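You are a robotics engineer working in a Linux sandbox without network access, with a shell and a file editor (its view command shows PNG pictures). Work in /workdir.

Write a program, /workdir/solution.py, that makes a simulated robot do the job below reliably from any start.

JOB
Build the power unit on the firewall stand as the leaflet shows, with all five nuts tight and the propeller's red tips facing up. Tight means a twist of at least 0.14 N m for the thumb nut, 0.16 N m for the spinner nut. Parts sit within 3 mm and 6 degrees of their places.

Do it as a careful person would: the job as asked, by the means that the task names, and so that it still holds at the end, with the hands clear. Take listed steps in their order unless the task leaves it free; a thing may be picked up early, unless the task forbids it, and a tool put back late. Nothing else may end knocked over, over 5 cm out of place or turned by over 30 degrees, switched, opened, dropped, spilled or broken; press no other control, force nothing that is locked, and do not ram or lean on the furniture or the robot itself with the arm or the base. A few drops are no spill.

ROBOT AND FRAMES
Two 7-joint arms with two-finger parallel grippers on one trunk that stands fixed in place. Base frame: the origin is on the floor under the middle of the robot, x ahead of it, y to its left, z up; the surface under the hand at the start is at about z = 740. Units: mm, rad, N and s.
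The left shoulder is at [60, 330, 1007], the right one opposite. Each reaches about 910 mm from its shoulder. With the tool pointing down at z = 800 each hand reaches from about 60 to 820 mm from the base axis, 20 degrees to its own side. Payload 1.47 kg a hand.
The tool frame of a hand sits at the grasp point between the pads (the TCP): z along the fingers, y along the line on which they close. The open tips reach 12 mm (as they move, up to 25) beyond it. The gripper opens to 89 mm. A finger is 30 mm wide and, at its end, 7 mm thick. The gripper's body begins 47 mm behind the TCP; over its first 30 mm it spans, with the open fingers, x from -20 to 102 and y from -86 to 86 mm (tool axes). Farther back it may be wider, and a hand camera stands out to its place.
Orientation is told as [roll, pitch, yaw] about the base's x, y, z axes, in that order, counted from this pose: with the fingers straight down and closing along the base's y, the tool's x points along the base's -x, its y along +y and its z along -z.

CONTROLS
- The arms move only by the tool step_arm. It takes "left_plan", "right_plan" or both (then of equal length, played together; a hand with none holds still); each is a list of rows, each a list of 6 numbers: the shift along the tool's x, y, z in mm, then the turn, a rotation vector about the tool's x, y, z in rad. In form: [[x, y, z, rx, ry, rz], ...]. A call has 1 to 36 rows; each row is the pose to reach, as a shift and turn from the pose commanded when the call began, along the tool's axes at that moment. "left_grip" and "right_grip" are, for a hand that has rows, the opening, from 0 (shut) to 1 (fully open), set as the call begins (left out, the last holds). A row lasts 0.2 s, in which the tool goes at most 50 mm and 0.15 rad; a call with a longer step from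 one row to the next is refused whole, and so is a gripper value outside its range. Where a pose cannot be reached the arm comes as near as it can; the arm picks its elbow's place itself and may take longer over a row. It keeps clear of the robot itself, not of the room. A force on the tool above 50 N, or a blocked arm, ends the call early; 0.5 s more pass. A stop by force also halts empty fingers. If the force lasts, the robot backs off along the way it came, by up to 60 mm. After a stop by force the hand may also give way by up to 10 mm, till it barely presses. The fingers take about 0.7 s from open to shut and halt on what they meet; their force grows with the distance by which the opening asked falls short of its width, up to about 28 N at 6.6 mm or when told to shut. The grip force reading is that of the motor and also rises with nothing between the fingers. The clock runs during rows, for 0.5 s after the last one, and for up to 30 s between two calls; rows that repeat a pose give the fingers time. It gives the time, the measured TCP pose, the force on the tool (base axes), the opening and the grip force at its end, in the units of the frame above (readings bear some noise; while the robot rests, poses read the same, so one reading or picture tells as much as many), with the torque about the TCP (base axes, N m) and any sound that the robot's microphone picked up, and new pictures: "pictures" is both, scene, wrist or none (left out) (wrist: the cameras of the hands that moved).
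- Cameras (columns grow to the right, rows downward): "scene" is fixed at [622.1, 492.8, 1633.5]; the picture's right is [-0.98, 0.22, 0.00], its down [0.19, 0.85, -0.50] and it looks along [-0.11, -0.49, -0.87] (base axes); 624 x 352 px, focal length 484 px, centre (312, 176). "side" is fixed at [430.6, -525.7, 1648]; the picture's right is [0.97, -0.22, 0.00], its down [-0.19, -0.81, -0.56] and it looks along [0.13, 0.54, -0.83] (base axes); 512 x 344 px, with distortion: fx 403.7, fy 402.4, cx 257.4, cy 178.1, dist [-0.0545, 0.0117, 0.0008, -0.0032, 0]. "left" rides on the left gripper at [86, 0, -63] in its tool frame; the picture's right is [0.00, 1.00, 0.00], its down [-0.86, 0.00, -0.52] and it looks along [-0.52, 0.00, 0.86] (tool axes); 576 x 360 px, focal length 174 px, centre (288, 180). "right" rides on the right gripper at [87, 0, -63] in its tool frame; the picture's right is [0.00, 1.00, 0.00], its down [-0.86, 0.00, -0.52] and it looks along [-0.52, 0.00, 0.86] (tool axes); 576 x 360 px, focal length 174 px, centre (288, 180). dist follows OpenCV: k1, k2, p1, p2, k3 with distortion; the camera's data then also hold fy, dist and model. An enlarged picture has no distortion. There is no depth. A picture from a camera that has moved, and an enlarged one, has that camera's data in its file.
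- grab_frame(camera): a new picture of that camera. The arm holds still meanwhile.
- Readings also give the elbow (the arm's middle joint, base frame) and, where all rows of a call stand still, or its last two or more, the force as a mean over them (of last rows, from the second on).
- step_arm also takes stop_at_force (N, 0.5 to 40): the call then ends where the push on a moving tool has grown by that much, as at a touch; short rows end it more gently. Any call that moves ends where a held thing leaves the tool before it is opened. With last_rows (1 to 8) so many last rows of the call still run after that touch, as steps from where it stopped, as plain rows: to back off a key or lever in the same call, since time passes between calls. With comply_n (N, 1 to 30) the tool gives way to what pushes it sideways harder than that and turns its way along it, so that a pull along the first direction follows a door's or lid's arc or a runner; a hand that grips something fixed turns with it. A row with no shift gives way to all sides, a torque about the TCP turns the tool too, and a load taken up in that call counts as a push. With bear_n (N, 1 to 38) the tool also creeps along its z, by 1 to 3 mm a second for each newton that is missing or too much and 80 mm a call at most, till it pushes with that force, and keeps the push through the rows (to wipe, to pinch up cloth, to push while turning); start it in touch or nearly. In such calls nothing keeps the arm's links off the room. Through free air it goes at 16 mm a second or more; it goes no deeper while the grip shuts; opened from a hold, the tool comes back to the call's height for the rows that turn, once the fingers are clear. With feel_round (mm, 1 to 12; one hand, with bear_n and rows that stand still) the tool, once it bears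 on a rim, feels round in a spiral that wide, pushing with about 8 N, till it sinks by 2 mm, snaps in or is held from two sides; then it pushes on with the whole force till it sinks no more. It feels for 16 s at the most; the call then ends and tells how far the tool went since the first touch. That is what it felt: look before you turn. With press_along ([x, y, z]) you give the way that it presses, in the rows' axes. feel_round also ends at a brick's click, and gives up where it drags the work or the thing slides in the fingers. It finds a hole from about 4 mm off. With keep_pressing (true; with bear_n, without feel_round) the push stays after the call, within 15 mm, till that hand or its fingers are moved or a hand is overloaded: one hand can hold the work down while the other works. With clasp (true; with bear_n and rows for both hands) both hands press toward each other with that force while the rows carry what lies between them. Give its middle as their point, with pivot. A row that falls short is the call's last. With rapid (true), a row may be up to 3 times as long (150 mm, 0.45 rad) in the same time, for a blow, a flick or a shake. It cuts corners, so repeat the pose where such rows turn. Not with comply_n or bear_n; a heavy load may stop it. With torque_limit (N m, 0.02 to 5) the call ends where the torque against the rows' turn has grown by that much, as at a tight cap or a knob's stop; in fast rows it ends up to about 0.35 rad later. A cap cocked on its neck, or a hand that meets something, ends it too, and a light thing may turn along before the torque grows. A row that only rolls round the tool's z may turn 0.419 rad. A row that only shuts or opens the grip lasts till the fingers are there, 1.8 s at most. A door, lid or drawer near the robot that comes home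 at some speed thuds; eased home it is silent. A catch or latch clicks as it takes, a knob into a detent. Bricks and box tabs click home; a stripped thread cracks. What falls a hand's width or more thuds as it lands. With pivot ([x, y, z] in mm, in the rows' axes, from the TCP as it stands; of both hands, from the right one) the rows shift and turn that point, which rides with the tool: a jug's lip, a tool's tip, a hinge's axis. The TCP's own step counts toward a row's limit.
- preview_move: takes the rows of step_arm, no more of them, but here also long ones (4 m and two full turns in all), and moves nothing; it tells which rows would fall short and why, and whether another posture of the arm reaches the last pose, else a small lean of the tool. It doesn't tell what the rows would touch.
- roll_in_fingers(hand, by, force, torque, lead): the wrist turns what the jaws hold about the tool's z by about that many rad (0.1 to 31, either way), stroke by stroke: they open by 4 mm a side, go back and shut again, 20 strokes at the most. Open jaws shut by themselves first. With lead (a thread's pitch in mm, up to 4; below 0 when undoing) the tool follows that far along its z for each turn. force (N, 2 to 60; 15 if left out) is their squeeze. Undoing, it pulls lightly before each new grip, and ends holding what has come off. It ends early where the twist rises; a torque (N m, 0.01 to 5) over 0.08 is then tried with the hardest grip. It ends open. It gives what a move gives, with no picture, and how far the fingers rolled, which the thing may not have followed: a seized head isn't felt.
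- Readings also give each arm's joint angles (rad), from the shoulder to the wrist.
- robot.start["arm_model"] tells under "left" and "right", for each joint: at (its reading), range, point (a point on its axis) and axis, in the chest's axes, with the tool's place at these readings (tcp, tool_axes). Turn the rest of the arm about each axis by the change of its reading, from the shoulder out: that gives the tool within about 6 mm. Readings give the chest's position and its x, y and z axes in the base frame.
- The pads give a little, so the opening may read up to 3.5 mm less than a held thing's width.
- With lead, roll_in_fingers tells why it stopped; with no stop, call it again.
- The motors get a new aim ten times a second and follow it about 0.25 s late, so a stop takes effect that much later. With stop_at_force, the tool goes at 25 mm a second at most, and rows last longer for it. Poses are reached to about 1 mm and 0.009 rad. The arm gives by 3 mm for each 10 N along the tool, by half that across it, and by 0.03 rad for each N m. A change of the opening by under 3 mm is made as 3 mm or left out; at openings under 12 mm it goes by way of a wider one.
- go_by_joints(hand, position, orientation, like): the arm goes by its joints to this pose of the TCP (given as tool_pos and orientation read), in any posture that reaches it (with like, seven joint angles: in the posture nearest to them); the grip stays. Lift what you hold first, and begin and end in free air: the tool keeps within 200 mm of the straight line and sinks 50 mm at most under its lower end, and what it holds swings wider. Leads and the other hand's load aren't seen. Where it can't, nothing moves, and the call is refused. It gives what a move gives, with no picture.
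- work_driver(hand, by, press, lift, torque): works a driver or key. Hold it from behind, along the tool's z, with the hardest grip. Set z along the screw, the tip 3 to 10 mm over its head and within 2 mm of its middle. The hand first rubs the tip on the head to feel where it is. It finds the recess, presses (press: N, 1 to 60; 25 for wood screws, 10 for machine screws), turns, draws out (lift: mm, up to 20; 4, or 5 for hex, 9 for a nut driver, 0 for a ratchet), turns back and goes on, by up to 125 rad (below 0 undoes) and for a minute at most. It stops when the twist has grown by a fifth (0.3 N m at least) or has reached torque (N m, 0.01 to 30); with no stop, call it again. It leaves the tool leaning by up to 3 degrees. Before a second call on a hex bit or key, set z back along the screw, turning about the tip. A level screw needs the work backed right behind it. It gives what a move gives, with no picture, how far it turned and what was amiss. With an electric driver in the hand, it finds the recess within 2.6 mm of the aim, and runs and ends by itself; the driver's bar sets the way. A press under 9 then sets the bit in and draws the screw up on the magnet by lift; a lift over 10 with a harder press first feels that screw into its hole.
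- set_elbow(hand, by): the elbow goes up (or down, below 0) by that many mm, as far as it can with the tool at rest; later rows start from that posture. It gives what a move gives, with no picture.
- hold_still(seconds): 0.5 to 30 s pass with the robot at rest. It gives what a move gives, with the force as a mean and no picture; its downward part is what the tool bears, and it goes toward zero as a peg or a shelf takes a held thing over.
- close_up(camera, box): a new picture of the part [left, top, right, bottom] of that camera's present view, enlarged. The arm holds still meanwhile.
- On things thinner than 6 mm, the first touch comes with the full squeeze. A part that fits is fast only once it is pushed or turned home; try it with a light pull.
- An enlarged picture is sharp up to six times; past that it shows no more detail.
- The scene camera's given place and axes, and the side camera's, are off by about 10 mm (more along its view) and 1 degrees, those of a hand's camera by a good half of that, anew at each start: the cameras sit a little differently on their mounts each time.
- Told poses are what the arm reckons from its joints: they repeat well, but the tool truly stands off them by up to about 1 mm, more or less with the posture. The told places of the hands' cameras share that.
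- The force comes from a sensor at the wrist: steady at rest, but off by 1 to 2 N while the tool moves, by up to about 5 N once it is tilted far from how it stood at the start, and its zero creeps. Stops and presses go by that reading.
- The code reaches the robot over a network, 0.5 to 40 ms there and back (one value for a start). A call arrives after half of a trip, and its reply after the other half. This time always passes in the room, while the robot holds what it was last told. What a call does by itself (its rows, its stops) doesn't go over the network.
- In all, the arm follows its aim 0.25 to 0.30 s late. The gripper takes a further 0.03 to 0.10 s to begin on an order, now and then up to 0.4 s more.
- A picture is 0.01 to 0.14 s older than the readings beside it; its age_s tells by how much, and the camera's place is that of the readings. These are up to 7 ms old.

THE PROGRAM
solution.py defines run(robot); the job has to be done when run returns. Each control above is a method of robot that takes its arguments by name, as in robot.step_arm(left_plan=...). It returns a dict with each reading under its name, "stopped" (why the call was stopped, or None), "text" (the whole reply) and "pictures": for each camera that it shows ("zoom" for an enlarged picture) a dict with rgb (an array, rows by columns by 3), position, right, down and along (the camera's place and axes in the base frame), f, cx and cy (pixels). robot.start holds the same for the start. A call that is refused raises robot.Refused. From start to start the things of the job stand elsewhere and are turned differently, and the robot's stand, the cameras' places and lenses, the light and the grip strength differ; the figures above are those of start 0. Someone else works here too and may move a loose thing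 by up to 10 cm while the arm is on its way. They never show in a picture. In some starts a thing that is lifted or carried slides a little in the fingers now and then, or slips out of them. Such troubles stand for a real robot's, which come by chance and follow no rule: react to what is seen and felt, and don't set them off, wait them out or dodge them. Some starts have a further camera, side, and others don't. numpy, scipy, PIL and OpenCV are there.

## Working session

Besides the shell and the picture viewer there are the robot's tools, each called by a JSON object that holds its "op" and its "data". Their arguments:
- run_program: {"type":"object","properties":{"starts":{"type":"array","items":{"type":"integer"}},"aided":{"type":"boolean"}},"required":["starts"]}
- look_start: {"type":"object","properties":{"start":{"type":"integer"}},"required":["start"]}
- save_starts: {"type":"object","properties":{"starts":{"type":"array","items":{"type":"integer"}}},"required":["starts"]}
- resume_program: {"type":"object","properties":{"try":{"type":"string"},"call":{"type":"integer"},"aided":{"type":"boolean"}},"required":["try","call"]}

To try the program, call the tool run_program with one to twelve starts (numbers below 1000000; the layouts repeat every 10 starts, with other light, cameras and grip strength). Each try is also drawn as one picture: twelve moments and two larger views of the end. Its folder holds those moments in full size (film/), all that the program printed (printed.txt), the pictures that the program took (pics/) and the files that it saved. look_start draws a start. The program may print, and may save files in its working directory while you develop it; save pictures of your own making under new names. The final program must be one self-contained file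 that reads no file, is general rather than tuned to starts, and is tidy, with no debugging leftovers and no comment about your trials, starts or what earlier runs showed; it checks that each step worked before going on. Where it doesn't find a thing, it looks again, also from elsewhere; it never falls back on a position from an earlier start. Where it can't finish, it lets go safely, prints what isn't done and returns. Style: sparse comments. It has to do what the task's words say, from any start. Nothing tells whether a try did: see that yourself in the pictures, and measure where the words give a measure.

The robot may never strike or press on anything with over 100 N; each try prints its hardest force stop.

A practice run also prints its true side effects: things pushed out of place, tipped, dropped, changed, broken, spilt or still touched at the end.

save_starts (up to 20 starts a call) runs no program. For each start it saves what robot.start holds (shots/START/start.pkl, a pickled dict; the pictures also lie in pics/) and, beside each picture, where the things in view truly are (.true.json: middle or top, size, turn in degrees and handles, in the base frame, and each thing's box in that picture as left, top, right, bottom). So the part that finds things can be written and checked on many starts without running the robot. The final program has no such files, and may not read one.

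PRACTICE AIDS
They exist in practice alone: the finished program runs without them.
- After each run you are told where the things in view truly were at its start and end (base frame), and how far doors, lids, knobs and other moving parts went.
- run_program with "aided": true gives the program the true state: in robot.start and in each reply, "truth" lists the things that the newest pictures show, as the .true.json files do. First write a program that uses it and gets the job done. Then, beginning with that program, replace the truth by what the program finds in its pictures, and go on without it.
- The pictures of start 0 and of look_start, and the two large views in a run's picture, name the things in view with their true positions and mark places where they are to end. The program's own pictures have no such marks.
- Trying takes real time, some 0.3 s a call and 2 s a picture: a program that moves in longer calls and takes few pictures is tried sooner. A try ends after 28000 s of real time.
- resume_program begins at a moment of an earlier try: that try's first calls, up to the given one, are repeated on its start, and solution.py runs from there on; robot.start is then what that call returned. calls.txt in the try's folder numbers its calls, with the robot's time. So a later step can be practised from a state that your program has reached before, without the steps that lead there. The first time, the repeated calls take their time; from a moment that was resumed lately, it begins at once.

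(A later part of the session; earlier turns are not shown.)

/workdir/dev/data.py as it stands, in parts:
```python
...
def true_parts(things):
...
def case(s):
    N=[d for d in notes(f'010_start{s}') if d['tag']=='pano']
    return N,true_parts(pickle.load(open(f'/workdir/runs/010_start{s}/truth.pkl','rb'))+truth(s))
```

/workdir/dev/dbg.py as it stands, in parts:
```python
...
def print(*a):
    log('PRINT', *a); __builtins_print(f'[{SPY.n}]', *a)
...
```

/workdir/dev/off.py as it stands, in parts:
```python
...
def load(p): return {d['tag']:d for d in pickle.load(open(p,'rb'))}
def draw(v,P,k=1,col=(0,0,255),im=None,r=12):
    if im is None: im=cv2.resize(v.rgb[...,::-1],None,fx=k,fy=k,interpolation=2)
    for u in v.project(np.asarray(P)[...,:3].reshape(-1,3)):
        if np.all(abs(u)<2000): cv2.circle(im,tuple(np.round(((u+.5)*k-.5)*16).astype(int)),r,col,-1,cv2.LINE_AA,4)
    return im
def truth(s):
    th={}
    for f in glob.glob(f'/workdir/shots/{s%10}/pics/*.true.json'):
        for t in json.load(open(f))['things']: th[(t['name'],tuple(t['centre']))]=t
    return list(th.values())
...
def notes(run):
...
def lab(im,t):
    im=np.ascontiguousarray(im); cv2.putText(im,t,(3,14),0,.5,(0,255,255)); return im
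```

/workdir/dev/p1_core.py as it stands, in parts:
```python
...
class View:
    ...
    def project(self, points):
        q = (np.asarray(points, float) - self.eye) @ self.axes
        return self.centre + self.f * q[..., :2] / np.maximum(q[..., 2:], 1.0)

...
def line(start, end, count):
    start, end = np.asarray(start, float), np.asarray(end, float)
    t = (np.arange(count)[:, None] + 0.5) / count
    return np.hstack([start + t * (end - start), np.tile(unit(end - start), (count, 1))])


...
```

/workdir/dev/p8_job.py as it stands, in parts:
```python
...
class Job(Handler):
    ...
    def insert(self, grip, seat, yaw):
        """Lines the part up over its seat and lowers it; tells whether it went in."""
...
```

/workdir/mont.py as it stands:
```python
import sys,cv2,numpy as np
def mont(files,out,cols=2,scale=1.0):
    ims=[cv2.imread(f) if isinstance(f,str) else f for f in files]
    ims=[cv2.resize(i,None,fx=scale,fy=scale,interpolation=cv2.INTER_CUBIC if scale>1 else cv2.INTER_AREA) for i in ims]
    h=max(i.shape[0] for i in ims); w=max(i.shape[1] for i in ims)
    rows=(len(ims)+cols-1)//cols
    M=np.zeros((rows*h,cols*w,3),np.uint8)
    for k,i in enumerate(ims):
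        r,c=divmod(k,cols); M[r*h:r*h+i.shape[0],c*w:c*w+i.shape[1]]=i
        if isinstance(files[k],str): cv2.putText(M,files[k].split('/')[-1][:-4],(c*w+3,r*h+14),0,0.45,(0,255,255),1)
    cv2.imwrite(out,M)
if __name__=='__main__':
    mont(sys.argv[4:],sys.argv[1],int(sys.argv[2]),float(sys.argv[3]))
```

```bash
cd /workdir/dev && cat p8_job.py x4.py dbg.py build.py fake.py t_fake.py off.py
```

```text
# ---------------------------------------------------------------- the job

class Seat:
    """Where a part belongs: on a stud or else in the middle, at height z; entry is the top of what it slips over."""

    def __init__(self, kind, z, entry, stud=None, tight=None):
        self.kind, self.z, self.entry, self.stud, self.tight = kind, z, entry, stud, tight

    def __str__(self):
        name = {"nut": "thumb nut", "spinner": "spinner nut"}.get(self.kind, self.kind)
        return name if self.stud is None else f"{name} on stud {self.stud + 1}"


STUD_ORDER = (0, 3, 1, 2)
SEATS = ([Seat("controller", WALL_Z, WALL_Z + 5)] + [Seat("standoff", WALL_Z, STUD_Z, i) for i in STUD_ORDER]
         + [Seat("motor", MOTOR_Z, STUD_Z)] + [Seat("nut", NUT_Z, STUD_Z, i, 0.14) for i in STUD_ORDER]
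         + [Seat("cowl", LIP_Z, SHAFT_Z), Seat("driver", DRIVER_Z, SHAFT_Z), Seat("propeller", PROP_Z, SHAFT_Z),
            Seat("washer", WASHER_Z, SHAFT_Z), Seat("spinner", SPINNER_Z, SHAFT_Z, tight=0.16)])
ATTEMPTS = 6


class Job(Handler):
    def seated(self, seat):
        point = self.on_stand(0, 0, seat.z) if seat.stud is None else self.stud(seat.stud, seat.z)
        return Part(seat.kind, point, self.stand[3] + np.pi)

    def wanted(self):
        return [seat.kind for seat in SEATS[len(self.built):]]

    def persist(self, what, action, *arguments):
        """Tries an action again after a mishap, each time with a fresh look round."""
        for attempt in range(ATTEMPTS):
            try:
                if attempt:
                    self.let_go()
                    self.survey(self.wanted())
                return action(*arguments)
            except (Failed, self.robot.Refused) as trouble:
                print(f"{what}: {trouble}")
        raise Failed(f"{what} did not work out")

    # ------------------------------------------------------------ fetching

    def plan_fitting(self, part, seat):
        """The best grip that takes an upright part to its seat, with the hand's yaw there, or None."""
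        goal, solids, way_out = self.seated(seat), self.solids(part), self.way_out(part)
        best, plan = -np.inf, None
        for hand, lean in itertools.product(self.hands, LEANS):
            eases = {}
            for grip in carrying_grips(hand, part, lean):
                yaws = ALL_YAWS
                if part.kind in SYMMETRY:
                    yaws = goal.yaw - grip.turn(lean) + np.arange(0, 6.28, SYMMETRY[part.kind])
                keys = [round(wrap(yaw) / 0.05) for yaw in yaws]
                for key, yaw in zip(keys, yaws):
                    if key not in eases:
                        eases[key] = self.ease(hand, grip.pose(goal.foot, yaw, lean), (seat.entry + 13 - seat.z) * UP,
                                               grip.loose, solids)
                places = [(eases[key], yaw) for key, yaw in zip(keys, yaws) if eases[key] is not None]
                if places and max(places)[0] + 14 - 3 * lean > best:
                    score = self.ease_of_taking(grip, solids, way_out)
                    if score is not None and score + max(places)[0] > best:
                        best, plan = score + max(places)[0], (grip, max(places)[1])
        return plan

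    def detour(self, part, seat):
        """A grip and a pose that bring a part nearer to being fitted: stood up, set elsewhere or given room."""
        if part.lying:
            plan = self.plan_righting(part) or self.plan_relay(part, self.plan_righting)
        else:
            plan = self.plan_relay(part, lambda moved: self.plan_fitting(moved, seat))
        neighbours = sorted((other for other in self.parts if other is not part and other.kind != "propeller"
                             and apart(other.middle, part.middle) < other.radius + 110),
                            key=lambda other: apart(other.middle, part.middle) - other.radius)
        for other in neighbours:
            plan = plan or self.plan_relay(other)
        return plan

    def fetch(self, seat):
        """Picks up a part for a seat; gives the grip and the hand's yaw at the seat."""
        for _ in range(5):
            parts = sorted((part for part in self.parts if part.kind == seat.kind),
                           key=lambda part: apart(part.foot, self.seated(seat).foot))
            if not parts:
                raise Failed("it was not found")
            plan = next(filter(None, (self.plan_fitting(part, seat) for part in parts if not part.lying)), None)
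            if plan:
                self.take(plan[0])
                return plan
            plan = next(filter(None, (self.detour(part, seat) for part in parts)), None)
            if not plan:
                break
            self.carry(*plan)
        raise Failed("no hand can get to it")

    def make_room(self):
        """Sets aside the parts that the growing unit would shut in."""
        for part in [part for part in self.parts if apart(part.middle, self.stand) < 220]:
            last = max(i for i, seat in enumerate(SEATS) if seat.kind == part.kind)
            self.built = [self.seated(seat) for seat in SEATS[:last]]
            grips = (grip for lean in LEANS for hand in self.hands for grip in carrying_grips(hand, part, lean, True))
            solids, way_out = self.solids(part), self.way_out(part)
            shut_in = all(self.ease_of_taking(grip, solids, way_out) is None for grip in grips)
            self.built = []
            plan = shut_in and self.plan_relay(part)
            if plan:
                say("make room", part.kind, part.foot)  #DBG
                self.carry(*plan)

    # ------------------------------------------------------------ fitting

    def inspect(self, grip):
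        """Measures how the part sits in the fingers; that it has slid along them has to show clearly."""
        hand, part = grip.hand, grip.part
        grip.follow(hand.pose)
        view = hand.look(part.middle, part.frame)
        part.seek(view, 5)
        part.seek(view, 1.5)
        turn, fits = 0.03 * (part.kind in ("controller", "motor")), []
        foot, axes = part.foot, part.axes
        for spread, doubt in (([2, 2, 0, 0, 0, turn], 0.0), ([2, 2, 2, 0.004, 0.05, turn], 0.08)):
            part.foot, part.axes = foot, axes
            fits.append((part.fit(view, spread, rot_z(hand.pose[3])) - doubt, part.foot, part.axes))
        share, part.foot, part.axes = max(fits, key=lambda fit: fit[0])
        before = grip.foot  #DBG
        note("held", view, kind=part.kind, foot=part.foot, axes=part.axes, share=share, pts=placed(part.outline(view), part.foot, part.axes))  #DBG
        if share > 0.3:
            grip.record(hand.pose)
        say("held", part.kind, grip.foot - before, np.degrees(part.tilt), fits[0][0], fits[1][0], part.likeness(view), true_error(part))  #DBG

    def insert(self, grip, seat, yaw):
        """Lines the part up over its seat and lowers it; tells whether it went in."""
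        hand, goal = grip.hand, self.seated(seat)
        self.inspect(grip)
        lean = grip.upright_lean()
        if seat.kind in SYMMETRY:
            yaw += wrap(goal.yaw - grip.turn(lean) - yaw, SYMMETRY[seat.kind])
        pose = grip.pose(at_height(goal.foot, seat.entry + 4), yaw, lean)
        hand.move(pose)
        if apart(hand.tcp, pose) > 0.35:
            hand.move(pose)
        inside = min(seat.entry - 3, WALL_Z - 3 if seat.kind == "cowl" else np.inf)
        for _ in range(3):
            hand.shift((seat.z - 0.5 - grip.foot_height()) * UP, pace=2, stop_at_force=4 if seat.tight else 7)
            self.check(grip)
            say("  down", hand.tcp[:2] - pose[:2], hand.force, grip.foot_height() - seat.z, bool(hand.stopped))  #DBG
            if grip.foot_height() < (inside if seat.tight else seat.z + 2):
                return True
            hand.play([hand.pose] * 3, bear_n=8, feel_round=3, press_along=(hand.axes.T @ -UP).tolist())
            self.check(grip)
            say("  feel", hand.tcp[:2] - pose[:2], hand.force, grip.foot_height() - seat.z, (hand.stopped or "")[30:110])  #DBG
            if grip.foot_height() > inside:
                break
        return grip.foot_height() < inside

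    def sits(self, hand, seat):
        """Whether the part shows on its seat, from where the hand is or else from higher up."""
        for height in (None, 170, 230):
            goal, part = self.seated(seat), self.seated(seat)
            if height:
                self.travel(hand, self.vantage(hand, goal.middle, height, (height - 200) / 50), FULL_OPEN)
            score = part.locate(hand.look(part.middle, part.frame), 4)
            say("sits", seat.kind, part.foot - goal.foot, np.degrees(wrap(part.yaw - goal.yaw)), score, true_error(goal))  #DBG
            if score > 0.4 and apart(part.foot, goal.foot) < 2.5 and abs(wrap(part.yaw - goal.yaw)) < 0.08:
                return True
        return False

    def fit(self, seat):
        grip, yaw = self.fetch(seat)
        hand = grip.hand
        above = at_height(self.seated(seat).foot, seat.entry + 13)
        self.travel(hand, grip.pose(above, yaw, grip.upright_lean()), load=grip.load())
        for _ in range(3):
            self.check(grip)
            if self.insert(grip, seat, yaw):
                break
            hand.shift((above[2] - grip.foot_height()) * UP, pace=10)
        else:
            raise Failed("it would not go on")
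        self.release(grip)
        self.built.append(self.seated(seat))
        if not seat.tight and not self.sits(hand, seat):
            say("NOT SEATED")  #DBG

    # ------------------------------------------------------------ screwing

    def plan_stroke(self, nut):
        """The grips along the longest clockwise sweep that a hand has round a nut."""
        solids, best, stroke = self.solids(nut), -np.inf, []
        for hand, lean in itertools.product(self.hands, LEANS[:4]):
            sweep, joints = [], None
            for yaw in hand.outward(nut.foot) + np.arange(2.8, -2.8, -0.07):
                grip = pinch(hand, nut, yaw, lean, 2 * nut.radius, nut.foot, nut.foot[2] + 2, -min(14 * lean, 6))
                joints = hand.solve(grip.start, joints)
                slack, clear = (0, 0) if joints is None else self.room(
                    hand, joints, hand_shape(grip.width + 8), solids)
                if slack < 5 or clear < 1.2:
                    sweep, joints = [], None
                elif len(sweep) < 45:
                    sweep = sweep + [grip]
                    if len(sweep) * (1 - 0.6 * lean) > best:
                        best, stroke = len(sweep) * (1 - 0.6 * lean), sweep
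        if len(stroke) < 5:
            raise Failed("there is no room to turn it")
        return stroke

    def screw(self, seat):
        nut = self.built[SEATS.index(seat)]
        self.use(self.plan_stroke(nut)[0].hand)
        stroke = self.plan_stroke(nut)
        hand, loose, poses = stroke[0].hand, stroke[0].width + 8, [grip.start for grip in stroke]
        say("stroke", hand.name, poses[0], len(poses))  #DBG
        self.travel(hand, lifted(poses[0], 25 * UP), loose)
        hand.move(poses[0], pace=4, stop_at_force=6)
        turned = 0.0
        while turned < 2 * np.pi * 16:
            hand.grip(0.0)
            if not stroke[0].holds():
                raise Failed("it is not on its thread")
            idle = hand.twist(nut.foot)
            hand.play(poses[2::2] + poses[-1:], torque_limit=0.15)
            twist, reached = hand.twist(nut.foot) - idle, wrap(poses[0][3] - hand.pose[3] - 2) + 2
            turned += reached
            met = hand.stopped or twist > 0.08
            log("  st", round(turned / 6.283, 2), twist, hand.force, hand.opening, hand.joints[2], (hand.stopped or "")[:70])  #DBG
            hand.play([hand.pose] + poses[int(reached / 0.07)::-2] + poses[:1], loose)
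            if met and self.tighten(hand, nut, poses, loose, seat.tight):
                say("tight after", turned / 6.283, true_error(nut))  #DBG
                hand.shift(25 * UP)
                return
        raise Failed("it does not get tight")

    def tighten(self, hand, nut, poses, loose, needed):
        for _ in range(3):
            idle = hand.twist(nut.foot, 4)
            hand.grip(0.0)
            twists = []
            for pose in poses[1:8]:
                hand.play([pose])
                twists.append(hand.twist(nut.foot, 3) - idle)
            hand.play([hand.pose] + poses[6::-2], loose)
            note("nut", hand.look(nut.middle, 50)); say("  tw", np.array(twists), true_pose(nut))  #DBG
            if max(twists) < 0.07:
                return False
        return True

    # ------------------------------------------------------------ all steps

    def build(self):
        self.find_stand()
        for hand in self.hands[::-1]:
            self.learn_camera(hand)
        self.survey(self.wanted())
        self.persist("making room", self.make_room)
        for seat in SEATS:
            self.persist(seat, self.fit, seat)
            if seat.tight:
                self.persist(seat, self.screw, seat)
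        for hand in self.hands:
            self.park(hand)
def main(robot):
    Job(robot).build()
import pickle as _pk, time as _tm, traceback as _tb
np.set_printoptions(precision=2, suppress=True, linewidth=170)
NOTES = []
_T0 = _tm.time()
class Spy:
    def __init__(s, robot):
        s.r = robot; s.start = robot.start; s.Refused = robot.Refused; s.n = 0; s.t = robot.start.get('time_s', 0); s.truth = None; s.calls = []
        global SPY; SPY = s
    def __getattr__(s, name):
        def call(**k):
            r = getattr(s.r, name)(**k); s.n += 1; s.t = r.get('time_s', s.t)
            if r.get('truth'): s.truth = r['truth']
            s.calls.append((name, {a: (b if not a.endswith('plan') else (len(b), np.round(b[-1], 3))) for a, b in k.items()}, {a: b for a, b in r.items() if a not in ('pictures', 'truth')}))
            return r
        return call
def note(tag, view, **k):
    NOTES.append(dict(tag=tag, n=SPY.n, png=cv2.imencode('.png', view.rgb)[1], f=view.f, mat=view.mat, cx=view.centre[0] + .5, cy=view.centre[1] + .5, position=view.told_eye,
                      right=view.told_axes[:, 0], down=view.told_axes[:, 1], along=view.told_axes[:, 2],
                      mount=np.r_[view.told_axes.T @ (view.eye - view.told_eye), rotvec(view.told_axes.T @ view.axes)], **k))
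LOG = []
def log(*a):
    LOG.append(f'[{SPY.n} {SPY.t:.0f}s] ' + ' '.join(str(round(float(x), 2) if isinstance(x, (float, np.floating)) else x) for x in a))
    if QUIET == 0: __builtins_print(LOG[-1])
say = log
QUIET = 1
__builtins_print = print
def print(*a):
    log('PRINT', *a); __builtins_print(f'[{SPY.n}]', *a)
def flush():
    say('real', _tm.time() - _T0)
    _pk.dump(NOTES, open('notes.pkl', 'wb')); _pk.dump(SPY.calls, open('calls.pkl', 'wb')); open('log.txt', 'w').write('\n'.join(LOG) + '\n')
def things():
    T = SPY.truth or []
    return T['things'] if isinstance(T, dict) else T
def true_near(part):
    T = [q for q in true_parts(things()) if q.kind == part.kind]
    return min(T, key=lambda q: np.linalg.norm(q.middle - part.middle)) if T else None
def true_error(part):
    q = true_near(part)
    return '' if q is None else f'ERR {np.round(part.middle - q.middle, 1)} t{q.true_tilt}' + (f' y{np.degrees(wrap(part.yaw - q.yaw, SYMMETRY[part.kind])):.0f}' if part.kind in SYMMETRY else '')
def true_pose(part):
    q = true_near(part)
    return '' if q is None else f'{q.middle} y{np.degrees(q.yaw):.0f}'
def report_survey(job, wanted):
    say('survey', len(job.parts), 'of', len(wanted), ' '.join(f'{p.kind[:4]}{"L" * int(p.lying)}{p.score * 100:.0f}({p.middle[0]:.0f},{p.middle[1]:.0f},{p.foot[2]:.0f})' for p in job.holders + job.parts))
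def true_parts(things):
    K = {'speed controller': 'controller', 'standoff': 'standoff', 'outrunner motor': 'motor', 'round cowl': 'cowl', 'propeller driver': 'driver', 'wooden propeller': 'propeller',
         'propeller washer': 'washer', 'thumb nut': 'nut', 'spinner nut': 'spinner', 'peg board': 'board'}
    out = []
    for t in things:
        k = K.get(t['name'])
        if k is None or any(p.kind == k and apart(p.middle, t['centre']) < 3 for p in out): continue
        lying = t['tilt'] > 45
        yaw = np.radians(t['yaw'] + {'propeller': 90, 'board': 90, 'controller': -90}.get(k, 0))
        p = Part(k, at_height(t['centre'], t['foot_top_z'][0]), yaw, np.radians(t['tilt']) * lying); out.append(p); p.true_tilt = t['tilt']
        if lying or t['tilt'] > 1: p.foot = np.array(t['centre']) - p.axes[:, 2] * p.height / 2
    return out
import sys,glob,re
src=''.join(open(f).read() for f in sorted(glob.glob('/workdir/dev/p[0-9]_*.py')))
if sys.argv[1]=='final':
    src='\n'.join(l for l in src.split('\n') if '#DBG' not in l)
else:
    src+='\n\n'+open('/workdir/dev/dbg.py').read()+'\n\n'+open(sys.argv[1]).read()
    src+='''

def run(robot):
    robot = Spy(robot)
    try: main(robot)
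    except Exception: print(_tb.format_exc())
    flush()
'''
compile(src,'solution','exec')
open('/workdir/solution.py','w').write(src); print(len(src.split('\n')),'lines')
# a kinematic stand-in for the robot, to shake out errors in the planning code
from off import *
class Fake:
    class Refused(Exception): pass
    def __init__(s,n):
        s.start=pickle.load(open(f'/workdir/shots/{n}/start.pkl','rb')); s.st=dict(s.start); s.start['truth']=truth(n)
        s.arms={h:Arm(s.start,h) for h in('left','right')}
    def set(s,h,q):
        t,R,_,_=s.arms[h].frames(q); s.st=dict(s.st); s.st[h+'_tool_pos']=t; s.st[h+'_orientation']=Rotation.from_matrix(R@STRAIGHT_DOWN).as_euler('xyz'); s.st[h+'_joint angles']=q
    def go_by_joints(s,hand,position,orientation,like): s.set(hand,np.array(like)); return s.st
    def step_arm(s,**k):
        for h in s.arms:
            if h+'_plan' in k:
                q=np.array(s.st[h+'_joint angles']); t,R,_,_=s.arms[h].frames(q); assert len(k[h+'_plan'])<=36
                for r in k[h+'_plan']:
                    A=R@rot(r[3:]); q2=s.arms[h].solve(np.r_[t+R@r[:3],bearing(A[:,1])-np.pi/2,np.arctan2(A[2,0],-A[2,2])],q)
                    if q2 is None: print('SHORT')
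                    else: q=q2
                s.set(h,q)
                if h+'_grip' in k: s.st[h+'_opening']=89*k[h+'_grip']
        return s.st
    def close_up(s,camera,box): return dict(pictures=dict(zoom=s.start['pictures'][camera]))
    def grab_frame(s,camera): return s.start
from fake import *
import time
exec(open('dbg.py').read()); QUIET=0
Part.fit=lambda *a,**k:1.0; Part.locate=lambda *a,**k:1.0; Part.seek=lambda *a,**k:1.0; Part.likeness=lambda *a,**k:np.ones(1)
def note(*a,**k): pass
def true_error(p): return ''
def say(*a):
    if a[0] in('seen',): __builtins_print(' ',a[1],a[2],a[3][:3].round(),np.degrees(a[3][3:]).round(),end=';')
    elif a[0] in ('set down','make room','stroke') or a[0].startswith('travel'): __builtins_print(' <',*a,'>',end='')
log=say
def lc(self,hand): hand.stand=self.stand=np.r_[ST,0,0.]
Looker.learn_camera=lc; Looker.find_stand=lambda s:None
Job.tighten=lambda *a:True; Hand.twist=lambda s,p,n=1,c=itertools.count():next(c)*.1
_s=Looker.survey; Hand.panorama=lambda s:s.lens
def interp(self,views,wanted):
    if self.parts: return
    from data import true_parts as tp
    P=true_parts(pickle.load(open(f'/workdir/runs/010_start{20+N%10}/truth.pkl','rb'))+truth(N))
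    self.parts=[p for p in P if p.kind!='board']; pr=[p for p in P if p.kind=='propeller'][0]
    self.holders=[p for p in P if p.kind=='board']+[Part('rest',at_height(pr.foot,TABLE),pr.yaw)]
    for p in self.parts:
        if p.lying:
            yaw={'spinner':SPIN[N%10],'nut':p.yaw+np.pi/2}[p.kind]; m=p.middle; p.axes=rot_z(yaw)@rot_y(p.tilt); p.foot=m-p.axes[:,2]*p.height/2; p.foot[2]+=TABLE-p.points()[:,2].min()
Looker.interpret=interp
def report_survey(*a): pass
SPIN=np.radians([-15,-12,12,125,45,-65,-5,-160,-50,-55])
STANDS={0:(690,0),2:(740,0),6:(740,0),9:(690,-150)}
Grip.holds=lambda s:True
ATTEMPTS=1
for N in map(int,sys.argv[1:]):
    ST=STANDS.get(N%10,(690,-50)); __builtins_print('\nLAYOUT',N)
    r=Spy(Fake(N)); t0=time.time()
    try: Job(r).build()
    except Failed as e: print('FAILED',e)
    __builtins_print('time',round(time.time()-t0))
import sys,pickle,glob,json,os; sys.path[:0]=['/workdir','/workdir/dev']
from mont import mont
for f in sorted(glob.glob("/workdir/dev/p[0-9]_*.py")): exec(compile(open(f).read(),f,'exec'))
np.set_printoptions(precision=2,suppress=True,linewidth=170)
def load(p): return {d['tag']:d for d in pickle.load(open(p,'rb'))}
def draw(v,P,k=1,col=(0,0,255),im=None,r=12):
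    if im is None: im=cv2.resize(v.rgb[...,::-1],None,fx=k,fy=k,interpolation=2)
    for u in v.project(np.asarray(P)[...,:3].reshape(-1,3)):
        if np.all(abs(u)<2000): cv2.circle(im,tuple(np.round(((u+.5)*k-.5)*16).astype(int)),r,col,-1,cv2.LINE_AA,4)
    return im
def truth(s):
    th={}
    for f in glob.glob(f'/workdir/shots/{s%10}/pics/*.true.json'):
        for t in json.load(open(f))['things']: th[(t['name'],tuple(t['centre']))]=t
    return list(th.values())
def note(*a,**k): pass
def say(*a): print(*a)
def notes(run):
    N=pickle.load(open(f'/workdir/runs/{run}/notes.pkl','rb'))
    M={}
    for h in('left','right'):
        try:
            j=json.load(open(f'/workdir/runs/{run}/pics/000_{h}.json')); j['rgb']=cv2.imread(f'/workdir/runs/{run}/pics/000_{h}.png')[...,::-1]; M[h]=View(j,np.zeros(6)).mat
        except Exception as e: print('no start pic',e)
    first=[d['n'] for d in N if d.get('hand')=='left' and d['tag']=='pano']
    calib=[d['n'] for d in N if d['tag']=='calib']
    for d in N:
        d['rgb']=cv2.imdecode(d['png'],1)
        if 'mat' not in d: d['mat']=M['left' if d['n']<calib[6] else 'right']
        d['v']=View(d,d['mount'],d['mat'])
    return N
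def lab(im,t):
    im=np.ascontiguousarray(im); cv2.putText(im,t,(3,14),0,.5,(0,255,255)); return im
```

```bash
cd /workdir/dev && sed -i 's/^from off import \*$//' fake.py && sed -i 's/^from fake import \*$/exec(open("off.py").read()); exec(open("fake.py").read())/' t_fake.py && cat data.py && cat >> fake.py <<'E'
    def hold_still(s,seconds): return s.st
E
sed -i "s/^Grip.holds=lambda s:True/Grip.holds=lambda s:True; Job.sits=lambda *a:True/" t_fake.py
export OMP_NUM_THREADS=1; (timeout 550 python3 t_fake.py 0 > /tmp/f0.txt 2>&1 & timeout 550 python3 t_fake.py 8 > /tmp/f1.txt 2>&1; wait); cat /tmp/f0.txt /tmp/f1.txt
```

```text
from off import *
K = {'speed controller': 'controller', 'standoff': 'standoff', 'outrunner motor': 'motor', 'round cowl': 'cowl', 'propeller driver': 'driver', 'wooden propeller': 'propeller',
         'propeller washer': 'washer', 'thumb nut': 'nut', 'spinner nut': 'spinner', 'peg board': 'board'}
def true_parts(things):
    out = []
    for t in things:
        k = K.get(t['name'])
        if k is None or any(p.kind == k and apart(p.middle, t['centre']) < 3 for p in out): continue
        lying = t['tilt'] > 45
        yaw = np.radians(t['yaw'] + {'propeller': 90, 'board': 90, 'controller': -90}.get(k, 0))
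        p = Part(k, at_height(t['centre'], t['foot_top_z'][0]), yaw, np.radians(t['tilt']) * lying); out.append(p)
        if lying: p.foot = np.array(t['centre']) - p.axes[:, 2] * p.height / 2
    return out
SS=[20,21,22,23,24,25,26,27,28,29,30,32]
def case(s):
    N=[d for d in notes(f'010_start{s}') if d['tag']=='pano']
    return N,true_parts(pickle.load(open(f'/workdir/runs/010_start{s}/truth.pkl','rb'))+truth(s))

LAYOUT 0
  controller right [537. 204. 772.] [-64.  20.];  standoff left [476. 168. 777.] [160.  11.];  standoff right [ 590. -212.  777.] [190.  11.];  standoff left [431. -51. 775.] [130.   0.];  standoff right [ 447. -150.  775.] [200.   0.];  motor right [ 743. -181.  791.] [190.  11.];  nut left [ 444. -111.  769.] [130.  11.]; < stroke left [726.94  46.3  855.13   2.53   0.5 ] 17 >  nut right [362. -30. 769.] [220.  11.]; < stroke right [733.52 -49.05 855.13  -1.41   0.5 ] 17 >  nut left [392. 131. 767.] [150.   0.]; < stroke left [645.93  40.94 853.48   3.88   0.2 ] 44 >  nut right [549. 136. 766.] [272.   0.]; < set down nut [397.04 -46.54 765.97   4.89   1.1 ] None >  nut right [395. -35. 767.] [220.   0.]; < stroke right [649.01 -44.12 853.48  -0.87   0.2 ] 44 >  cowl left [699. 182. 822.] [170.  20.];  driver right [ 740. -324.  769.] [120.  11.];  propeller right [ 625. -275.  790.] [180.  11.];  washer right [501. -96. 782.] [200.  20.];  spinner right [ 626. -165.  770.] [165. -20.]; < set down spinner [383.18 -53.03 767.61   4.89   1.1 ] None >  spinner left [381. -37. 770.] [130.  11.]; < stroke right [690.94  -3.8  930.47  -1.33   0.35] 39 >time 37

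LAYOUT 8
  controller right [538. 130. 768.] [-104.    0.];  standoff right [588.  76. 779.] [220.  20.];  standoff right [522.   3. 785.] [220.  11.];  standoff left [449.  34. 775.] [140.   0.];  standoff right [412. 108. 775.] [230.   0.];  motor right [ 688. -229.  791.] [190.  11.];  nut right [ 592. -195.  769.] [190.  11.]; < stroke right [731.66  -9.66 853.48  -1.92   0.2 ] 17 >  nut right [428. -21. 769.] [220.  11.]; < stroke right [730.21 -92.25 853.48  -3.22   0.2 ] 16 >  nut left [505. 223. 767.] [170.   0.]; < stroke left [645.93  -9.07 853.48   3.88   0.2 ] 44 >  nut right [ 415. -189.  767.] [200.   0.]; < stroke right [649.01 -94.12 853.48  -0.87   0.2 ] 44 >  cowl left [698. 140. 822.] [160.  20.];  driver right [ 720. -388.  767.] [250.   0.]; < set down driver [373.11 -45.79 766.79   3.84   0.  ] None >  driver right [381. -39. 769.] [220.  11.];  propeller right [ 631. -351.  790.] [181.  11.];  washer right [ 502. -146.  781.] [190.  11.];  spinner right [ 547. -254.  770.] [130. -20.]; < set down spinner [362.8  -33.74 767.61   2.79   1.1 ] None >  spinner right [379. -39. 770.] [220.  11.]; < stroke right [690.   -50.   926.83   0.08   0.  ] 45 >time 39
```

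```bash
cd /workdir/dev && export OMP_NUM_THREADS=1; (timeout 550 python3 t_fake.py 1 2 3 4 > /tmp/f0.txt 2>&1 & timeout 550 python3 t_fake.py 5 6 7 9 > /tmp/f1.txt 2>&1; wait); cat /tmp/f0.txt /tmp/f1.txt | sed 's/  */ /g'
```

```text
LAYOUT 1
 controller right [403. 79. 768.] [-160. 0.]; standoff right [592. 100. 779.] [220. 20.]; standoff right [411. -63. 777.] [220. 11.]; standoff left [536. 238. 775.] [170. 0.]; motor right [ 742. -228. 791.] [190. 11.]; < set down motor [362.75 46.11 791.15 4.19 0.2 ] None >[98] standoff on stud 3: no hand can get to it
[98] FAILED standoff on stud 3 did not work out
time 21

LAYOUT 2
 controller left [541. 266. 772.] [-254. 20.]; standoff left [600. 223. 779.] [170. 29.]; standoff right [ 555. -178. 779.] [200. 29.]; standoff left [494. 130. 777.] [160. 11.]; standoff right [447. 123. 777.] [230. 11.]; motor right [ 791. -181. 792.] [210. 20.]; nut left [707. 118. 771.] [180. 40.]; < stroke left [776.84 46.16 855.13 2.55 0.5 ] 11 > nut right [ 614. -156. 771.] [190. 29.]; < stroke right [780.56 -48.88 855.13 -1.85 0.5 ] 11 > nut left [ 456. -158. 769.] [130. 11.]; < stroke left [695.87 41. 853.48 3.84 0.2 ] 41 > nut left [632. 79. 777.] [101. 11.]; < set down nut [434.45 48.85 777.4 2.44 0.2 ] None > nut right [450. 45. 766.] [230. 0.]; < set down nut [436.02 -42.53 765.97 3.84 1.1 ] None > nut right [446. -34. 769.] [220. 11.]; < stroke right [698.7 -44.34 853.48 -1.04 0.2 ] 41 > cowl left [741. 245. 819.] [170. 29.]; driver right [ 672. -149. 770.] [200. 20.]; propeller right [ 586. -274. 792.] [175. 29.]; washer right [547. -97. 783.] [190. 29.]; spinner right [ 620. -212. 770.] [192. -20.]; < set down spinner [412.8 -28.74 767.61 2.79 1.1 ] None > spinner right [429. -35. 771.] [220. 20.]; < stroke right [739.54 -6.62 930.98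 -1.64 0.5 ] 31 >time 32

LAYOUT 3
 controller right [440. 121. 768.] [-11. 0.]; standoff left [ 633. -185. 779.] [140. 20.]; standoff right [ 576. -181. 777.] [250. 11.]; standoff left [413. -77. 775.] [130. 0.]; cowl left [685. 168. 822.] [170. 20.]; < set down cowl [351.86 124.32 821.58 2.79 0.35] None > standoff left [786. 99. 779.] [180. 40.]; motor right [ 716. -226. 791.] [190. 11.]; nut left [581. 13. 771.] [180. 29.]; < stroke right [731.66 -9.66 853.48 -1.92 0.2 ] 17 > nut right [573. -77. 769.] [180. 52.]; < stroke right [730.21 -92.25 853.48 -3.22 0.2 ] 16 > nut left [ 542. -234. 769.] [130. 11.]; < stroke left [645.93 -9.07 853.48 3.88 0.2 ] 44 > nut right [462. 232. 767.] [220. 0.]; < stroke right [649.01 -94.12 853.48 -0.87 0.2 ] 44 > cowl right [351. 127. 822.] [240. 20.];[254] driver: no hand can get to it
[254] FAILED driver did not work out
time 45

LAYOUT 4
 controller right [472. 192. 768.] [-179. 0.]; standoff left [756. 53. 779.] [120. 20.]; standoff right [583. 58. 777.] [220. 11.]; standoff left [501. -12. 783.] [140. 0.]; nut right [ 755. -237. 769.] [230. 11.]; < set down nut [343.11 38.06 769.48 4.19 0.2 ] None >[103] standoff on stud 3: no hand can get to it
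[103] FAILED standoff on stud 3 did not work out
time 16

LAYOUT 5
 controller right [435. -73. 768.] [-132. 0.]; standoff left [549. 128. 779.] [160. 20.]; standoff left [618. 202. 779.] [160. 29.]; standoff left [ 420. -165. 775.] [130. 0.];[81] standoff on stud 3: no hand can get to it
[81] FAILED standoff on stud 3 did not work out
time 15

LAYOUT 6
 controller left [580. 208. 772.] [-32. 20.]; standoff left [650. 120. 779.] [160. 29.]; standoff right [ 623. -213. 779.] [200. 29.]; standoff left [486. 68. 777.] [150. 11.]; standoff right [429. 98. 777.] [230. 11.]; motor right [ 787. -154. 792.] [200. 20.]; nut left [553. -46. 779.] [140. 29.]; < stroke left [776.84 46.16 855.13 2.55 0.5 ] 11 > < travel: none [ 389.81 -390.05 1027.01 -3.32 0. ] [490.87 -39.63 800.88 3.84 0.5 ] 0 >[144] thumb nut on stud 4: there is no clear way for the arm
[144] FAILED thumb nut on stud 4 did not work out
time 13

LAYOUT 7
 controller left [568. 131. 771.] [-261. 11.]; standoff right [537. -51. 787.] [210. 20.]; standoff right [480. 136. 777.] [230. 11.]; standoff left [423. 54. 775.] [140. 0.]; standoff left [512. 259. 777.] [170. 11.]; motor right [ 716. -215. 791.] [180. 11.]; nut right [ 602. -210. 769.] [190. 11.]; < stroke right [731.66 -9.66 853.48 -1.92 0.2 ] 17 > nut right [590. 207. 769.] [220. 11.]; < stroke right [730.21 -92.25 853.48 -3.22 0.2 ] 16 > nut left [372. -7. 767.] [130. 0.]; < stroke left [645.93 -9.07 853.48 3.88 0.2 ] 44 > nut right [510. 108. 768.] [269. -9.]; < set down nut [397.49 -54.12 765.97 4.89 1.1 ] None > nut right [395. -40. 767.] [220. 0.]; < stroke right [649.01 -94.12 853.48 -0.87 0.2 ] 44 > cowl left [706. 217. 822.] [170. 20.]; driver left [714. 102. 770.] [160. 20.]; propeller right [ 627. -324. 790.] [181. 11.]; washer right [ 502. -128. 781.]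 [190. 11.]; spinner right [ 520. -249. 770.] [ 20. -20.]; < set down spinner [398.18 -58.03 767.61 4.89 1.1 ] None > spinner right [396. -41. 770.] [220. 11.]; < stroke right [690. -50. 926.83 0.08 0. ] 45 >time 34

LAYOUT 9
 controller right [520. 15. 768.] [-81. 0.]; standoff right [ 640. -271. 777.] [190. 11.]; standoff right [ 612. -356. 777.] [180. 11.]; standoff right [ 441. -165. 775.] [200. 0.]; standoff right [ 388. -254. 775.] [190. 0.]; motor right [ 729. -325. 789.] [210. 0.]; nut right [592. 92. 769.] [220. 11.]; < stroke right [ 732.43 -107.57 850.99 -1.28 0. ] 32 > nut right [ 514. -331. 769.] [180. 11.]; < stroke right [ 732.43 -192.43 850.99 -2.87 0. ] 31 > nut left [ 489. -105. 777.] [130. 11.]; < stroke right [ 645.89 -109.02 853.48 -2.43 0.2 ] 44 > nut right [475. 80. 767.] [220. 0.]; < stroke right [ 648.99 -194.14 853.48 -0.88 0.2 ] 43 > cowl right [728. 42. 822.] [210. 20.]; driver right [ 713. -484. 767.] [140. 0.]; propeller right [ 623. -430. 790.] [181. 11.]; washer right [ 501. -246. 779.] [190. 0.]; spinner right [ 432. -341. 770.] [125. -20.]; < set down spinner [398.18 -23.03 767.61 4.89 1.1 ] None > spinner right [395. -7. 767.] [220. 0.]; < stroke right [ 690. -150. 926.83 -0.06 0. ] 45 >time 31
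```

```bash
cd /workdir/dev && cat > /tmp/q.py <<'E'
import sys; sys.path.insert(0,'/workdir/dev')
from data import *
STANDS={0:(690,0),2:(740,0),6:(740,0),9:(690,-150)}
for N in (1,3,4,5):
    P=true_parts(pickle.load(open(f'/workdir/runs/010_start{20+N%10}/truth.pkl','rb'))+truth(N))
    print(N, [(p.kind,(p.foot-[690,-50,0]).round().tolist()) for p in P if p.foot[0]>680])
E
python3 /tmp/q.py; ls /workdir/shots/1/pics /workdir/runs/010_start21
```

```text
1 [('standoff', [102.0, -63.0, 740.0]), ('motor', [56.0, -177.0, 740.0]), ('cowl', [18.0, 199.0, 740.0])]
3 [('standoff', [105.0, 149.0, 740.0]), ('motor', [30.0, -175.0, 740.0]), ('cowl', [-7.0, 218.0, 740.0]), ('driver', [117.0, -72.0, 740.0])]
4 [('standoff', [66.0, 103.0, 740.0]), ('standoff', [116.0, -82.0, 740.0]), ('nut', [74.0, -176.0, 740.0])]
5 [('standoff', [126.0, -37.0, 740.0]), ('cowl', [36.0, 184.0, 740.0])]
/workdir/runs/010_start21:
calls.pkl
calls.txt
film
film.png
notes.pkl
pics
printed.txt
solution.py
truth.pkl

/workdir/shots/1/pics:
000_left.json
000_left.png
000_left.true.json
000_right.json
000_right.png
000_right.true.json
000_scene.json
000_scene.png
000_scene.true.json
000_side.json
000_side.png
000_side.true.json
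```

```bash
cd /workdir/dev && cat shown.py && python3 - <<'E'
import sys; sys.path.insert(0,'/workdir/dev')
from off import *
ims=[]
for s in (1,3,4,5):
    im=cv2.imread(f'/workdir/shots/{s}/pics/'+sorted(f for f in os.listdir(f'/workdir/shots/{s}/pics') if 'scene' in f and f.endswith('png'))[0])
    ims.append(cv2.resize(im[20:260,100:460],None,fx=2,fy=2,interpolation=2))
cv2.imwrite('/tmp/m.png',np.vstack([np.hstack(ims[:2]),np.hstack(ims[2:])]))
E
```

```text
from off import *
run,tags,cols,k=sys.argv[1],sys.argv[2].split(','),int(sys.argv[3]),float(sys.argv[4])
lo,hi=(int(sys.argv[5]),int(sys.argv[6])) if len(sys.argv)>5 else (0,99999)
ims=[]
for d in notes(run):
    if (d['tag'] in tags or tags==['all']) and lo<=d['n']<=hi:
        im=draw(d['v'],d['pts'] if d.get('pts') is not None else np.zeros((0,3)),1)
        ims.append(lab(cv2.resize(im,None,fx=k,fy=k,interpolation=cv2.INTER_AREA),f"{d['n']} {d['tag']} {d.get('kind','')} {d.get('share',0):.2f}"))
mont(ims,'/tmp/m.png',cols); print(len(ims))
```

View /tmp/m.png

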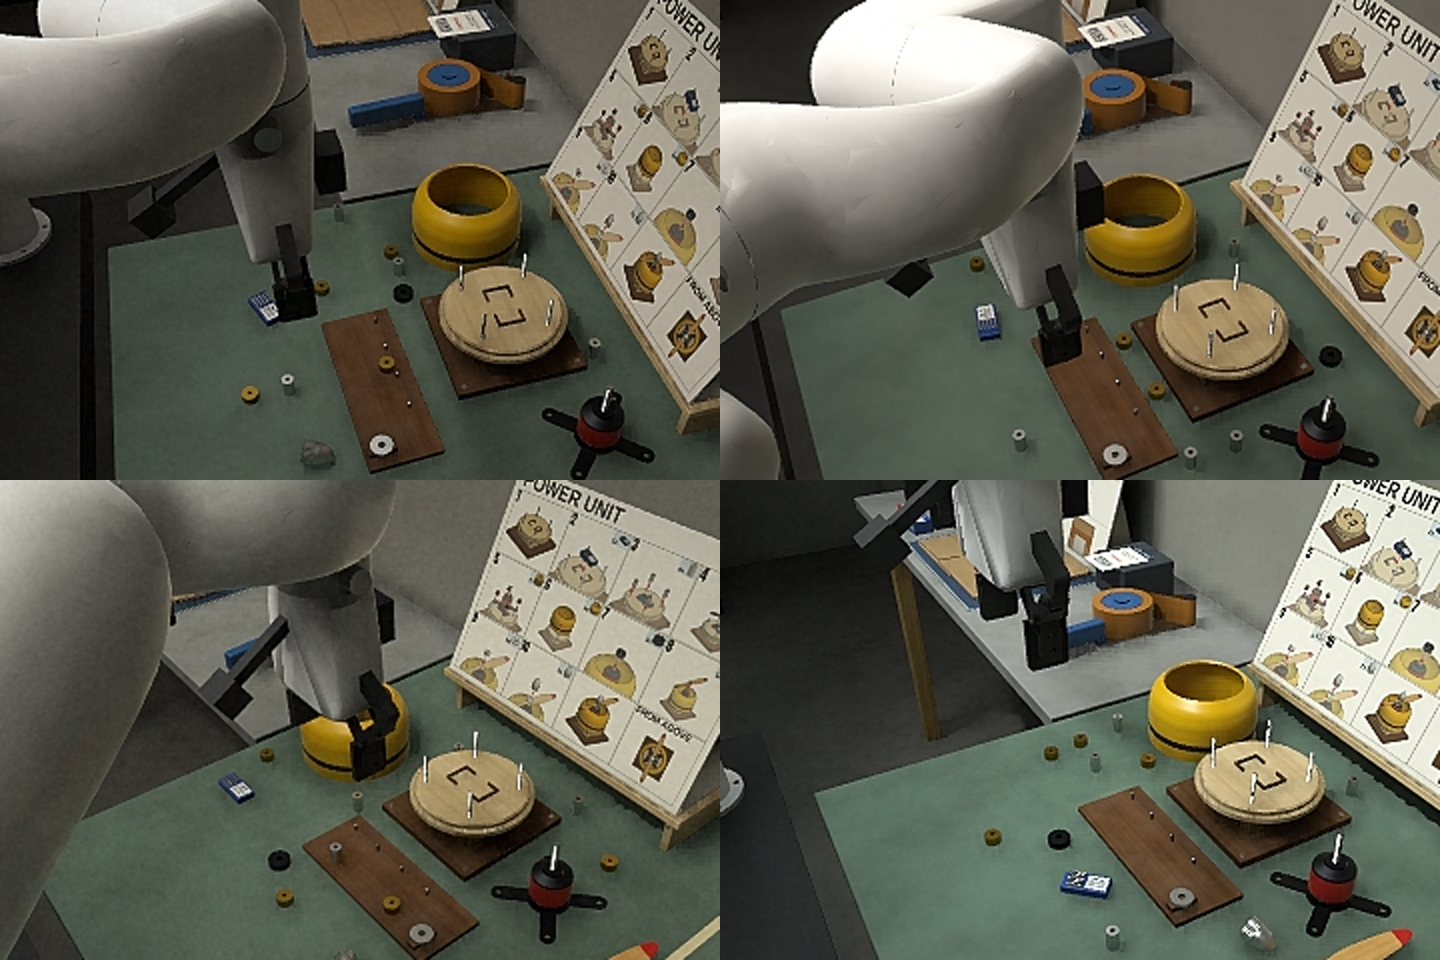

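```bash
cd /workdir/dev && cat > /tmp/q.py <<'E'
import sys; sys.path.insert(0,'/workdir/dev')
from data import *
for t in truth(5):
    if t['name'] not in K: print(t)
s=pickle.load(open('/workdir/shots/5/start.pkl','rb'))
print(s['arm_model']['right'])
E
python3 /tmp/q.py | cut -c1-900
```

```text
{'at': [1.01543, -0.39427, -0.3461, 2.00154, -0.13073, 1.51372, -2.43997], 'range': [[-3.05433, 3.05433], [-2.02458, 2.05949], [-3.05433, 3.05433], [-0.05236, 3.15905], [-3.05433, 3.05433], [-1.65806, 3.10669], [-3.05433, 3.05433]], 'point': [[60.0, -330.0, 0.0], [60.0, -330.0, 0.0], [0.7, -425.6, 270.5], [39.8, -396.3, 289.5], [310.9, -180.5, 346.6], [310.9, -180.5, 346.6], [368.9, -131.4, 249.6]], 'axis': [[0.0, 0.0, 1.0], [-0.8498, 0.5272, 0.0], [-0.2025, -0.3264, 0.9233], [-0.6343, 0.762, 0.1303], [0.7625, 0.6444, -0.0572], [-0.6455, 0.7638, 0.0002], [-0.0003, 0.0, -1.0]], 'slides': [False, False, False, False, False, False, False], 'tcp': [368.9, -131.4, 99.8], 'tool_axes': [[-1.0, 0.0, 0.0003], [0.0, 1.0, 0.0], [-0.0003, 0.0, -1.0]]}
```

```bash
cd /workdir/dev && cat > /tmp/q.py <<'E'
import sys; sys.path.insert(0,'/workdir/dev')
from data import *
N,P=case(25)
ims=[]
for d in N:
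    v=d['v']; st=d['stand']
    pts=np.vstack([line([136,-222,z],[136,222,z],30)[:,:3] for z in (740,815)])+st[:3]*[1,1,0]
    im=draw(v,pts,1,r=20)
    u=v.project(st[:3]*[1,1,0]+[130,0,770]).astype(int)
    x0=np.clip(u[0]-350,0,im.shape[1]-700); y0=np.clip(u[1]-160,0,im.shape[0]-320)
    ims.append(im[y0:y0+320,x0:x0+700]); print(v.eye)
cv2.imwrite('/tmp/m.png',np.vstack([np.hstack(ims[:2]),np.hstack(ims[2:])]))
E
python3 /tmp/q.py
```

```text
[ 714.94  136.76 1035.14]
[ 455.12  106.35 1035.32]
[ 711.77 -243.46 1041.05]
[ 450.87 -212.64 1040.87]
```

View /tmp/m.png

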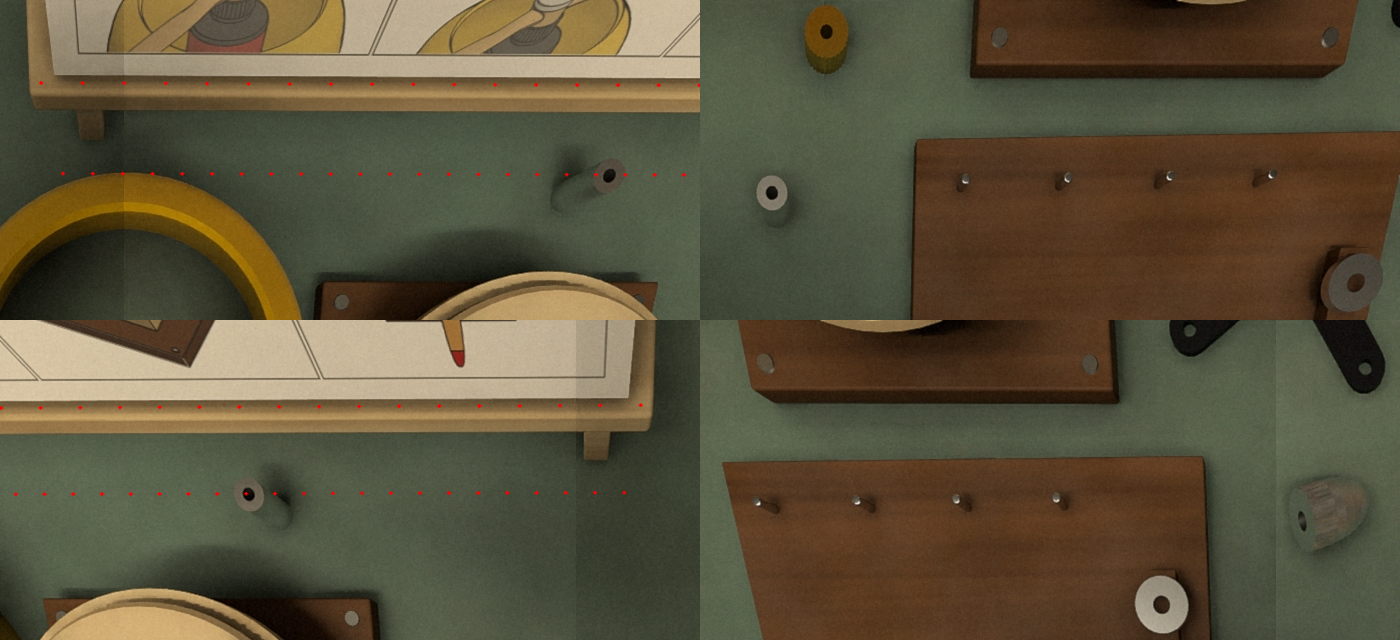

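```bash
cd /workdir/dev && cat > /tmp/q.py <<'E'
import sys; sys.path.insert(0,'/workdir/dev')
from data import *
N=[d for d in notes('010_start25') if d['tag']=='calib']
st=np.array([690,-50,0.])
ims=[]
for d in N:
    v=d['v']
    im=draw(v,line([136,-222,815],[136,222,815],30)[:,:3]+st,1,r=20)
    draw(v,line([136,-222,740],[136,222,740],30)[:,:3]+st,im=im,col=(255,0,0),r=20)
    ims.append(lab(cv2.resize(im,None,fx=.62,fy=.62,interpolation=3),str((v.eye-st).round())))
mont(ims,'/tmp/m.png',4)
E
python3 /tmp/q.py
```

```text
(no output)
```

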